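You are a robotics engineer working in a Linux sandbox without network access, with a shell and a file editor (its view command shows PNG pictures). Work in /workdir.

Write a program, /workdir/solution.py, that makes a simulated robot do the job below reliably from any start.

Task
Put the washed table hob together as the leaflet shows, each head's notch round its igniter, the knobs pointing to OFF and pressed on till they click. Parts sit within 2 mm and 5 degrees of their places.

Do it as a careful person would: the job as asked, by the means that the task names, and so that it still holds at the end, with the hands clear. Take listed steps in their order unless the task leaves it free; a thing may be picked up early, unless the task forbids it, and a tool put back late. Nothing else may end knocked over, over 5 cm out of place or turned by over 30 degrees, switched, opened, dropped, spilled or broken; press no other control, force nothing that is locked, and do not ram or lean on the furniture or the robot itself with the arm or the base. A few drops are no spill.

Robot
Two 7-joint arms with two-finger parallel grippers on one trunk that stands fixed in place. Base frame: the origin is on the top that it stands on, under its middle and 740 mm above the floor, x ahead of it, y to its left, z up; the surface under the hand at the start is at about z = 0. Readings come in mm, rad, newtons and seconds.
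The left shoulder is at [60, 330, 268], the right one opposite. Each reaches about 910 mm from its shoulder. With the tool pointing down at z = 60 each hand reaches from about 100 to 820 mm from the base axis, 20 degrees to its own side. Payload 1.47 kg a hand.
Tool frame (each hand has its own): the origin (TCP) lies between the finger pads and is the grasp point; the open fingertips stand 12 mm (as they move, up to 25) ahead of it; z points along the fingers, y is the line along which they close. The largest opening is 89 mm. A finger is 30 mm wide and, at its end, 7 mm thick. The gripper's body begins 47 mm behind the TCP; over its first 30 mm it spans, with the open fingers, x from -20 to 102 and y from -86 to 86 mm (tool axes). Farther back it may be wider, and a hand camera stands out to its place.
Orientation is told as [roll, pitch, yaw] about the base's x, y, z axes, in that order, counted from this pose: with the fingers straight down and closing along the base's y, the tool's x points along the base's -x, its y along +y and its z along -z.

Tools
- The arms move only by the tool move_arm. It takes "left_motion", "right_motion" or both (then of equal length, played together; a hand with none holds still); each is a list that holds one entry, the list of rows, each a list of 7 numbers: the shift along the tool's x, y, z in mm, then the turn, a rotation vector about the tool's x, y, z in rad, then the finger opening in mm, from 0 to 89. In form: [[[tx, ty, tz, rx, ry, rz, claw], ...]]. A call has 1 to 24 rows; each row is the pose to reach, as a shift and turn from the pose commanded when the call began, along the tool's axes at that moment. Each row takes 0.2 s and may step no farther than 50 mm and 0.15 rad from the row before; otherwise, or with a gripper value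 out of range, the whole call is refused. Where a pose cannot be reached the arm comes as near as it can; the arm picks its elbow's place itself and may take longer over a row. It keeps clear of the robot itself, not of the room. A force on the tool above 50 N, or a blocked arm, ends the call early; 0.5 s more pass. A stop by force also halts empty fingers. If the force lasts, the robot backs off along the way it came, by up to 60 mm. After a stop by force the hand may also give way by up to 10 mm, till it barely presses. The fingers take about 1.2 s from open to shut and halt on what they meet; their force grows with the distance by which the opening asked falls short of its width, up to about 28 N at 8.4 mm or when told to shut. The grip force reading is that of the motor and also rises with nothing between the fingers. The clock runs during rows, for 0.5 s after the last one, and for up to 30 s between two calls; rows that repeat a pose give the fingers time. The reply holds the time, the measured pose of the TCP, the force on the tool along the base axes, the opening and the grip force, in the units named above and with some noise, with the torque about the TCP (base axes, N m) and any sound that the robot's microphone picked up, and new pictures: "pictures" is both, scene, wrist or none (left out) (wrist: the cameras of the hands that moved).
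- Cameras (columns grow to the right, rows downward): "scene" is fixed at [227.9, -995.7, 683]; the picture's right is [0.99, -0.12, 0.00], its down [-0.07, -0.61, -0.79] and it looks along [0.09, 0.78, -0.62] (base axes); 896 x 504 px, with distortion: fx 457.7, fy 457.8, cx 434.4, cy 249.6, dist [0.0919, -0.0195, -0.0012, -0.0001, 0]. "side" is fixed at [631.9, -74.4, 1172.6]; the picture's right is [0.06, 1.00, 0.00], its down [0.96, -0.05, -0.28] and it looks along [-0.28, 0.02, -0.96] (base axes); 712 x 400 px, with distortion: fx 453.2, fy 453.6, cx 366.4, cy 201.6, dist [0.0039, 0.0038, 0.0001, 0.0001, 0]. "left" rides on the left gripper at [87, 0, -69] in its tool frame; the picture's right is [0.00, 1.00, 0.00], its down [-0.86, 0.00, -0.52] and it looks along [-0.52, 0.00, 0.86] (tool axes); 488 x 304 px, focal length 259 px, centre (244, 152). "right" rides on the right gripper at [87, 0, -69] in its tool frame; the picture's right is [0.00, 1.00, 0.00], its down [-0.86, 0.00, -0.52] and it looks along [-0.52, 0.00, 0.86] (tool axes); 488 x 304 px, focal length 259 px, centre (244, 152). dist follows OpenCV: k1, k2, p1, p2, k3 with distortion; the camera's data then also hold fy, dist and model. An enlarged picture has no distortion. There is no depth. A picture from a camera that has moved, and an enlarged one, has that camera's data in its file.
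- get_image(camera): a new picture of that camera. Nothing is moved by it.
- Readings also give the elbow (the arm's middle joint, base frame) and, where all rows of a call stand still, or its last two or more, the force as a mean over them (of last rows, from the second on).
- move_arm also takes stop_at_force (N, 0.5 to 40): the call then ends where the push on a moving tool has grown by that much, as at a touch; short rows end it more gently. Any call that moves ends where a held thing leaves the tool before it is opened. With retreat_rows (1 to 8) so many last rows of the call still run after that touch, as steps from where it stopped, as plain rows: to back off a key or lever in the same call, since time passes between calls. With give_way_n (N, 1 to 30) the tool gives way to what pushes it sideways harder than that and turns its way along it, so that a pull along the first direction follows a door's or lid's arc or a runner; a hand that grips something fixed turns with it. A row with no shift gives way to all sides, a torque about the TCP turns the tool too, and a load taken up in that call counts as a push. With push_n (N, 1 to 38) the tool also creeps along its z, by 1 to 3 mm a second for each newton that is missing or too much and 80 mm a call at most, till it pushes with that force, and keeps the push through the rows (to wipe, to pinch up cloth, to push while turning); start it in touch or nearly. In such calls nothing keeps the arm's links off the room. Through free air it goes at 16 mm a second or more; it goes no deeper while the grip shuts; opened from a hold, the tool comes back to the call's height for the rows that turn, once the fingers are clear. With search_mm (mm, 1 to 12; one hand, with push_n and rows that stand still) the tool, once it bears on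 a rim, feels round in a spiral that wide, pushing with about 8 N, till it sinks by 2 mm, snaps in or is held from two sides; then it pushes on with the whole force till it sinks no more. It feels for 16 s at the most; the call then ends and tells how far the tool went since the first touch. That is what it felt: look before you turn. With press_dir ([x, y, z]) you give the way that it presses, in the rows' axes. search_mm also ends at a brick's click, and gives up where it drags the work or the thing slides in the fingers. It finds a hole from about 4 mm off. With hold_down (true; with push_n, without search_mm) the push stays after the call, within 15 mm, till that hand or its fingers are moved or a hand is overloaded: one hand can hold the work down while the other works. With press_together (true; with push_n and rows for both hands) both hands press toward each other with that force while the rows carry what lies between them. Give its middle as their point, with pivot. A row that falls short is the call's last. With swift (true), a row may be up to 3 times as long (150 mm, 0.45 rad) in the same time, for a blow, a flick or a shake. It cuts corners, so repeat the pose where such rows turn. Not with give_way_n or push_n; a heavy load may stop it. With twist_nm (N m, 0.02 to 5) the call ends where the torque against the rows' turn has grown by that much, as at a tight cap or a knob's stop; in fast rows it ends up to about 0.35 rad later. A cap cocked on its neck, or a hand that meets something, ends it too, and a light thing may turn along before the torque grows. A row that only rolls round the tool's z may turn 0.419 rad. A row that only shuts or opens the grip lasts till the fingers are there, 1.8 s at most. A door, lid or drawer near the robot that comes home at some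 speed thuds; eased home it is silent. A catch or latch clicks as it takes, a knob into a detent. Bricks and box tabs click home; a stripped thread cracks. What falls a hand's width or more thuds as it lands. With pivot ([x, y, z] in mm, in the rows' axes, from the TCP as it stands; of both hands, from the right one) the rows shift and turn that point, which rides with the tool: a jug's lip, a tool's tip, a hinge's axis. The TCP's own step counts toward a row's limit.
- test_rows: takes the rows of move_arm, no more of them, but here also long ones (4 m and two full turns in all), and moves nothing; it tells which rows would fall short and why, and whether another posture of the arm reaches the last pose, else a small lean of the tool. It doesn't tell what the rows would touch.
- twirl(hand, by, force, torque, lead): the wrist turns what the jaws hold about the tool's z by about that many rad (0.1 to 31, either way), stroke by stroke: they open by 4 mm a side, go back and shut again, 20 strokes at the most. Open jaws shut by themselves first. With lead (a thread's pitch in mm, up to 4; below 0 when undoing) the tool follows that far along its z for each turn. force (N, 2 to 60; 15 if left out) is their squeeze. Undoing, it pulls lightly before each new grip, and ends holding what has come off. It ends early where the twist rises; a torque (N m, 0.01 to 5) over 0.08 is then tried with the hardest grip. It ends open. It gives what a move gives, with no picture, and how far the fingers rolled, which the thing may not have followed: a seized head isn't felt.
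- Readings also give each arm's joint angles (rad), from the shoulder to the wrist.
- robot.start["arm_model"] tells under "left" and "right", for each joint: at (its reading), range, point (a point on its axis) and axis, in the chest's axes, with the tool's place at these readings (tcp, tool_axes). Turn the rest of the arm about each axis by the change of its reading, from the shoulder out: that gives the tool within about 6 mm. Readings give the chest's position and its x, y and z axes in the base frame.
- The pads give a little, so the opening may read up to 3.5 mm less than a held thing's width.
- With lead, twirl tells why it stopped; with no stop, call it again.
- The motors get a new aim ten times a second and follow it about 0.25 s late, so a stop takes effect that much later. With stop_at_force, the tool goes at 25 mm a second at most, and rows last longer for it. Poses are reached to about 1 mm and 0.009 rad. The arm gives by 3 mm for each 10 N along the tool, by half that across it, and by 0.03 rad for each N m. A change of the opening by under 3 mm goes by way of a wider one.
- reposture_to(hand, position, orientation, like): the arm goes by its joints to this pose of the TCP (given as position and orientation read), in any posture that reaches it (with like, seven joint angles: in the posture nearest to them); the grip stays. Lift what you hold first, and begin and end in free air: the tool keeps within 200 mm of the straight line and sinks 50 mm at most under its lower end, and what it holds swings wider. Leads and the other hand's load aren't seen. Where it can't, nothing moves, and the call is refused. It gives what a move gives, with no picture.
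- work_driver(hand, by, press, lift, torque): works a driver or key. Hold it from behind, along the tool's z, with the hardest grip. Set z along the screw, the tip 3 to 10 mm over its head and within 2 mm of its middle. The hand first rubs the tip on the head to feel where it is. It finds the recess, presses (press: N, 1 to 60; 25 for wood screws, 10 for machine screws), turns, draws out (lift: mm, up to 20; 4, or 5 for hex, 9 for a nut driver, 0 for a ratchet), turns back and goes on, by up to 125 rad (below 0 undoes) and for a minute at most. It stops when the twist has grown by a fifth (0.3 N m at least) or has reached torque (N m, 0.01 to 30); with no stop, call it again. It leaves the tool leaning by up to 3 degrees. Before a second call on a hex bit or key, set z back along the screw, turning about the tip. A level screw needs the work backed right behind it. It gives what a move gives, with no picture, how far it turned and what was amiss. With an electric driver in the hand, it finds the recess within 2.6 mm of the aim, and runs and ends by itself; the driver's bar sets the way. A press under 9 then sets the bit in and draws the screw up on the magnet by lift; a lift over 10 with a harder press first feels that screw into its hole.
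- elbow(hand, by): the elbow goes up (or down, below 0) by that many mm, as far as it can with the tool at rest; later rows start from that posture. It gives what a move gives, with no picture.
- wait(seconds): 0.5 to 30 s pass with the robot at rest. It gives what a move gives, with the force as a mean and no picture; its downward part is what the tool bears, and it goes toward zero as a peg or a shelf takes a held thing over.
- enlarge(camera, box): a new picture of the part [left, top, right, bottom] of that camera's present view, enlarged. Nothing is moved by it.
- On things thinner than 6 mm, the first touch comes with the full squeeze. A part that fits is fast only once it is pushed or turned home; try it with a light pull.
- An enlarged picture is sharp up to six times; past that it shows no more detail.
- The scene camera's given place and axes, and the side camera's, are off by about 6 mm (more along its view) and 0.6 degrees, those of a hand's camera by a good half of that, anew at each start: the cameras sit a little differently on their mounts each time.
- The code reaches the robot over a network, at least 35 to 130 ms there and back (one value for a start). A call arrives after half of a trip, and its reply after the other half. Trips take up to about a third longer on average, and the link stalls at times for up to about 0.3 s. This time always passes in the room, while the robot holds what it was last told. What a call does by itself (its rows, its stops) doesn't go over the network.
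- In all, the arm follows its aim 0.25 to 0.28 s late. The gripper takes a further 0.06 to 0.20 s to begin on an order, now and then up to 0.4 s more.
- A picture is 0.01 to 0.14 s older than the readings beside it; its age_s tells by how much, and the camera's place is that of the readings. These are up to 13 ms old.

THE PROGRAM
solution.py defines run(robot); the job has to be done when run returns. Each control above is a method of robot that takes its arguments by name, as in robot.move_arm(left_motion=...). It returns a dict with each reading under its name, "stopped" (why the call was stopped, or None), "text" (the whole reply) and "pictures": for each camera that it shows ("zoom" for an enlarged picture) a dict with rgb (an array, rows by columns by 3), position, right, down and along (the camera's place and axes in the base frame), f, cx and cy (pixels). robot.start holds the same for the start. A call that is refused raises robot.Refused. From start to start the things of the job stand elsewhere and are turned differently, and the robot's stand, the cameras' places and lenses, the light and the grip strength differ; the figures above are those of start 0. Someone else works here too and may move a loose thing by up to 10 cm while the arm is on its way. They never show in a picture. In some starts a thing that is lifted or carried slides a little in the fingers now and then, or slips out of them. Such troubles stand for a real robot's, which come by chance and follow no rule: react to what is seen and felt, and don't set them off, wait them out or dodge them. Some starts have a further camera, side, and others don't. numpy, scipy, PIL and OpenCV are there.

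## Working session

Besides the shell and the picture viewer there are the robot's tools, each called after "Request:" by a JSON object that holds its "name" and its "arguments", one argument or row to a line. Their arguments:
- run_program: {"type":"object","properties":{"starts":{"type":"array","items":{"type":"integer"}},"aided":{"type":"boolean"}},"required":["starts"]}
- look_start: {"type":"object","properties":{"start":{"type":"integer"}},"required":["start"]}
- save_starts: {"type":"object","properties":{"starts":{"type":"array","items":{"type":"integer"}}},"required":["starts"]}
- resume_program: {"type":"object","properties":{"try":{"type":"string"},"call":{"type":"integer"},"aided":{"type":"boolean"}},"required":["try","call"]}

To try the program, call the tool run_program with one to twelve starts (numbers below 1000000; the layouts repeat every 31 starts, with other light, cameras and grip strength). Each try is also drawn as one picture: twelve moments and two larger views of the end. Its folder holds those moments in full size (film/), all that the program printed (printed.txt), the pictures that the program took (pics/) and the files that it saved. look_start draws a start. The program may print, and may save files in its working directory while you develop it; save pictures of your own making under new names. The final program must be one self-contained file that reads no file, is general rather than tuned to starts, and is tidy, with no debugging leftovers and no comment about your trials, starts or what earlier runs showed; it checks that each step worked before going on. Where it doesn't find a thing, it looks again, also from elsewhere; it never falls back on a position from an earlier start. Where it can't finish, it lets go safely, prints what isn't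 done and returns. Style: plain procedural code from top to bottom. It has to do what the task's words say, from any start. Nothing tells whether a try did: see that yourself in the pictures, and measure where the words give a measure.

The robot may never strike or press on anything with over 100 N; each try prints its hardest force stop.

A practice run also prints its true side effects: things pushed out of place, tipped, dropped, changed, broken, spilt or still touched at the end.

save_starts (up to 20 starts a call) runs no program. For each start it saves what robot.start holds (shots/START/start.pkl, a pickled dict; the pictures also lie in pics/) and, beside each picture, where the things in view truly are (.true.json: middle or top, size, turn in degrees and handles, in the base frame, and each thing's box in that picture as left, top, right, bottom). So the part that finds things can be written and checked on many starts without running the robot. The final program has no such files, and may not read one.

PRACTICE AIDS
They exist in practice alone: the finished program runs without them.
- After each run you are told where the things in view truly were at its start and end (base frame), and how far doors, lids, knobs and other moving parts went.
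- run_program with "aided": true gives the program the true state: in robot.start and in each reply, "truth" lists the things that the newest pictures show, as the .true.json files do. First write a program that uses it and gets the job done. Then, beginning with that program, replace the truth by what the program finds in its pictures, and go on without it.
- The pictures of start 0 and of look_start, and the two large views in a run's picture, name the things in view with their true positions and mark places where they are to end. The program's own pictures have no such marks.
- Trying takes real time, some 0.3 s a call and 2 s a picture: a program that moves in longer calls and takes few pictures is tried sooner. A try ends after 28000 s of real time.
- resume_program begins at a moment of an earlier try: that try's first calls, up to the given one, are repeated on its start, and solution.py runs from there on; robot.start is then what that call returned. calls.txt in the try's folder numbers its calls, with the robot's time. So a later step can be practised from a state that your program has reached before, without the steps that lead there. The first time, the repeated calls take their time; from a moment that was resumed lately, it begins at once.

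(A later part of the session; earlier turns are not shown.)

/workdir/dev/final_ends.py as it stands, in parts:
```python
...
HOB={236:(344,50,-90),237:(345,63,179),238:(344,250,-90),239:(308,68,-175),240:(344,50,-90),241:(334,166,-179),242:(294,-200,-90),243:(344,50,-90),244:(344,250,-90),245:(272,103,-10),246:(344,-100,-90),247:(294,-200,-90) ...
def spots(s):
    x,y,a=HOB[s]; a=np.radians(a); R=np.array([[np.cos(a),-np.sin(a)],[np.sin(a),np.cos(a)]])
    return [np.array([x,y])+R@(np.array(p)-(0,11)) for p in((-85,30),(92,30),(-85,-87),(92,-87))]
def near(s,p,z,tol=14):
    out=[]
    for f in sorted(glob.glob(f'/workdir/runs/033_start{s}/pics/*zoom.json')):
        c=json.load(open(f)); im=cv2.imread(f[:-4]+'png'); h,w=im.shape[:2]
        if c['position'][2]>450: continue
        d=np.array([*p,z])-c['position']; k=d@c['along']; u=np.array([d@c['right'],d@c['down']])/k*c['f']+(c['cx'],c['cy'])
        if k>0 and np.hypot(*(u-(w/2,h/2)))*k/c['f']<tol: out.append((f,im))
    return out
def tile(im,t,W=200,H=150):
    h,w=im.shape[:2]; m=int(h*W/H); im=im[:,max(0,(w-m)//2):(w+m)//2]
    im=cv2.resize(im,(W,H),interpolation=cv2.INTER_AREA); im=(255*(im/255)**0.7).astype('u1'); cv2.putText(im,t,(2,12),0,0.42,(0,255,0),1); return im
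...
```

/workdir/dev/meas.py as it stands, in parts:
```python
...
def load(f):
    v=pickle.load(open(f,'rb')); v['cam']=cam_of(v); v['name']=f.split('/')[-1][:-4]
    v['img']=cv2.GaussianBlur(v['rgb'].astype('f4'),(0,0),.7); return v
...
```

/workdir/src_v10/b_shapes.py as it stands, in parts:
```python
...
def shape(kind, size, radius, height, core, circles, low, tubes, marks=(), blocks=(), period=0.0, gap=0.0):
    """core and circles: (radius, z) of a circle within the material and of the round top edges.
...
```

View /workdir/dev/b.png

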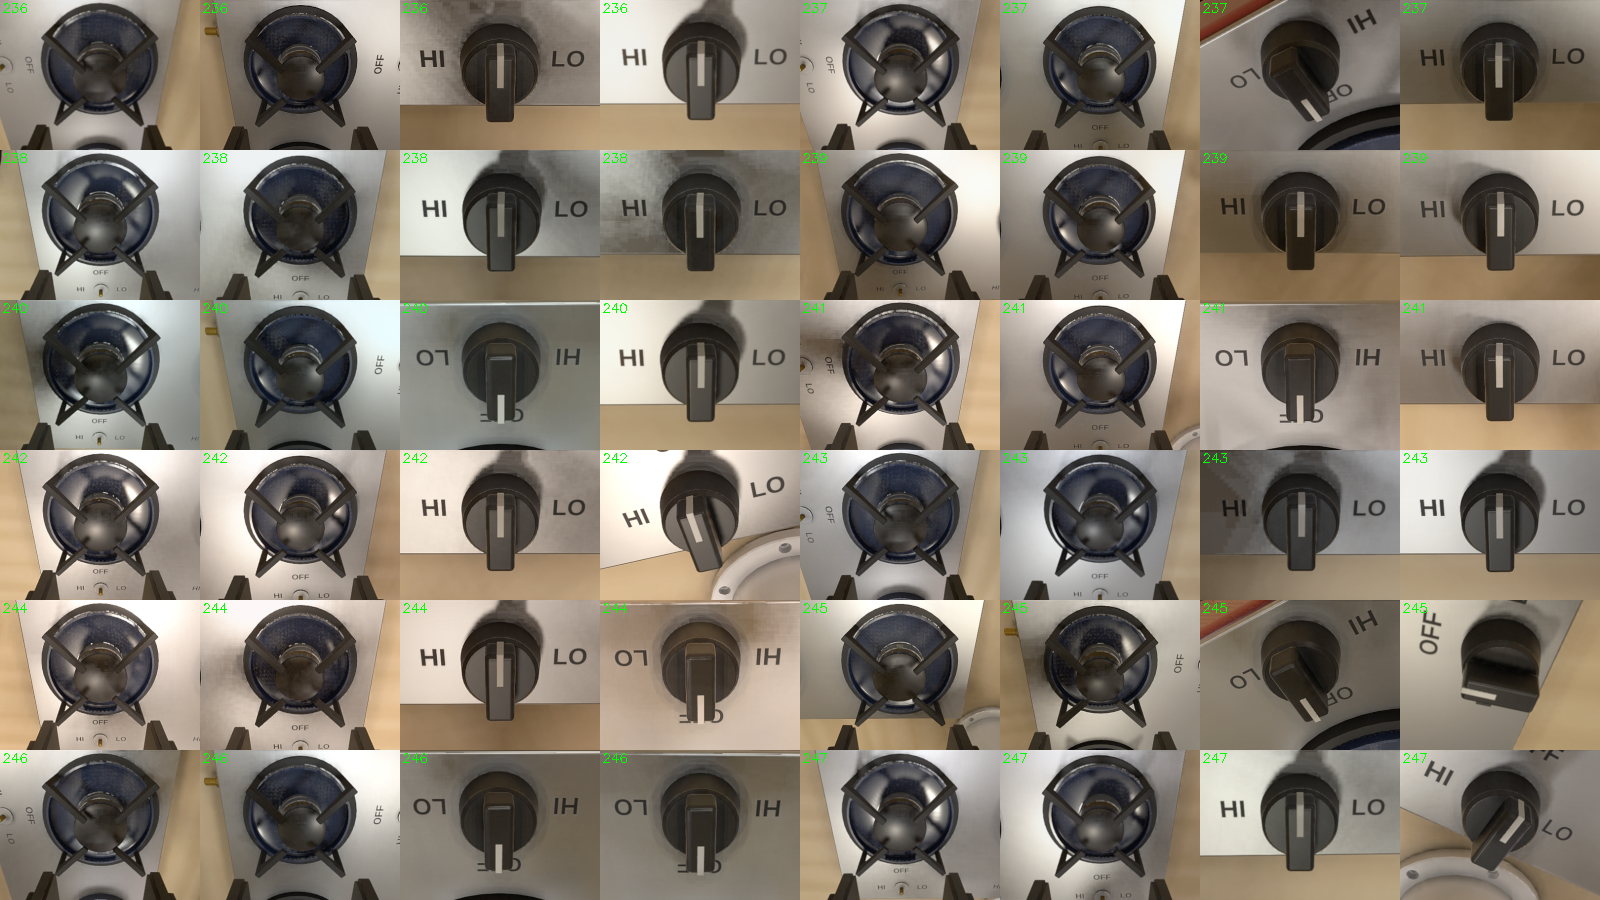

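View /workdir/dev/c.png

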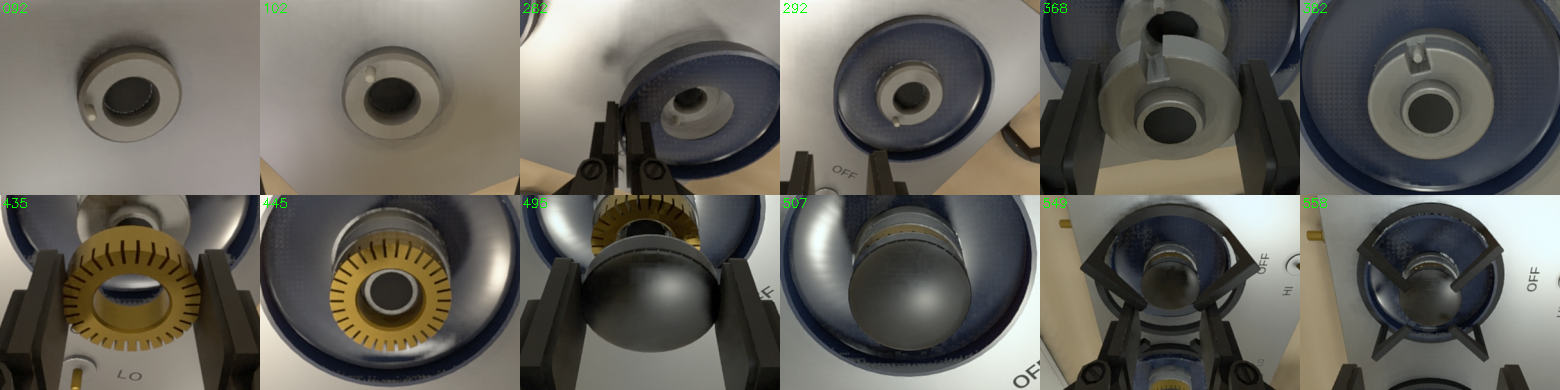

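```bash
cd /workdir/dev; cat > final_more.py <<'E'
from final_ends import *
import re
END={237:[[(429,43),(429,42)],[(253,45),(252,46),(253,46)],[(432,159)],[(255,163)]],
239:[[(394,57),(395,55),(394,55),(395,56)],[(218,41),(217,42),(219,41)],[(385,172)],[(208,158)]],
241:[[(419,148),(419,147),(420,147)],[(242,146),(242,145),(241,146)],[(417,265)],[(240,262)]],
245:[[(192,136),(192,137)],[(366,106),(366,107),(365,107)],[(172,21)],[(346,-9)]]}
for s,E in END.items(): print(s,[round(max(np.hypot(*(np.array(q)-p)) for q in L),1) for p,L in zip(spots(s),E)])
T=[]
for s in HOB:
    for p in spots(s)[:2]:
        def brass(im):
            h,w=im.shape[:2]; c=im[h//4:3*h//4,w//2-h//4:w//2+h//4].astype(float); return np.mean(c[...,2]>1.9*c[...,0]+10)
        T.append(tile([im for f,im in near(s,p,88,10) if brass(im)>0.22][-1],str(s),160,130))
cv2.imwrite('b.png',np.vstack([np.hstack(T[i:i+8]) for i in range(0,24,8)]))
for d in sorted(glob.glob('../runs/03[23]_*')):
    seq=''
    for f in sorted(glob.glob(d+'/pics/*.json'),key=lambda f:int(f.split('/')[-1].split('_')[0]))[4:]:
        c=json.load(open(f)); k=f.split('_')[-1][:-5]
        seq+='W' if k in('left','right') else 'S' if c['position'][2]>600 or abs(c['position'][1])>900 else 'z'
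    log=glob.glob(d+'/log.txt')
    print(d[-12:],'search right after a grasp:',len(re.findall('zSW[Wz]?W',seq)),'| logged slips:',open(log[0]).read().count('left the tool') if log else '-')
E
python3 final_more.py
```

```text
237 [np.float64(0.8), np.float64(0.8), np.float64(0.6), np.float64(0.5)]
239 [np.float64(1.6), np.float64(1.4), np.float64(1.3), np.float64(0.4)]
241 [np.float64(1.6), np.float64(1.5), np.float64(0.5), np.float64(0.5)]
245 [np.float64(0.7), np.float64(1.6), np.float64(0.8), np.float64(0.6)]
032_start224 search right after a grasp: 1 | logged slips: 1
032_start225 search right after a grasp: 0 | logged slips: 0
032_start226 search right after a grasp: 5 | logged slips: 4
032_start227 search right after a grasp: 0 | logged slips: 0
032_start228 search right after a grasp: 0 | logged slips: 0
032_start229 search right after a grasp: 1 | logged slips: 1
032_start230 search right after a grasp: 0 | logged slips: 0
032_start231 search right after a grasp: 0 | logged slips: 0
032_start232 search right after a grasp: 1 | logged slips: 1
032_start233 search right after a grasp: 0 | logged slips: 0
032_start234 search right after a grasp: 2 | logged slips: 1
032_start235 search right after a grasp: 3 | logged slips: 2
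033_start236 search right after a grasp: 1 | logged slips: -
033_start237 search right after a grasp: 0 | logged slips: -
033_start238 search right after a grasp: 0 | logged slips: -
033_start239 search right after a grasp: 1 | logged slips: -
033_start240 search right after a grasp: 7 | logged slips: -
033_start241 search right after a grasp: 1 | logged slips: -
033_start242 search right after a grasp: 0 | logged slips: -
033_start243 search right after a grasp: 0 | logged slips: -
033_start244 search right after a grasp: 0 | logged slips: -
033_start245 search right after a grasp: 0 | logged slips: -
033_start246 search right after a grasp: 2 | logged slips: -
033_start247 search right after a grasp: 1 | logged slips: -
```

View /workdir/dev/b.png

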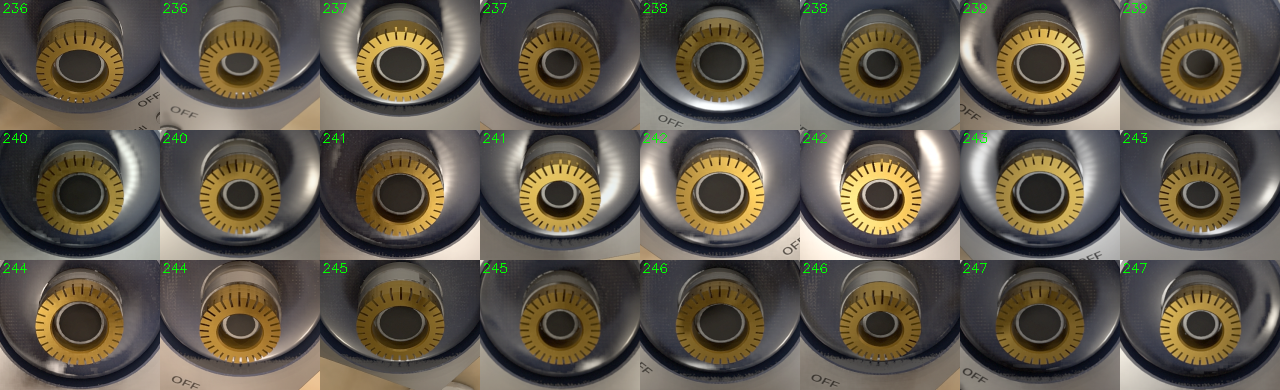

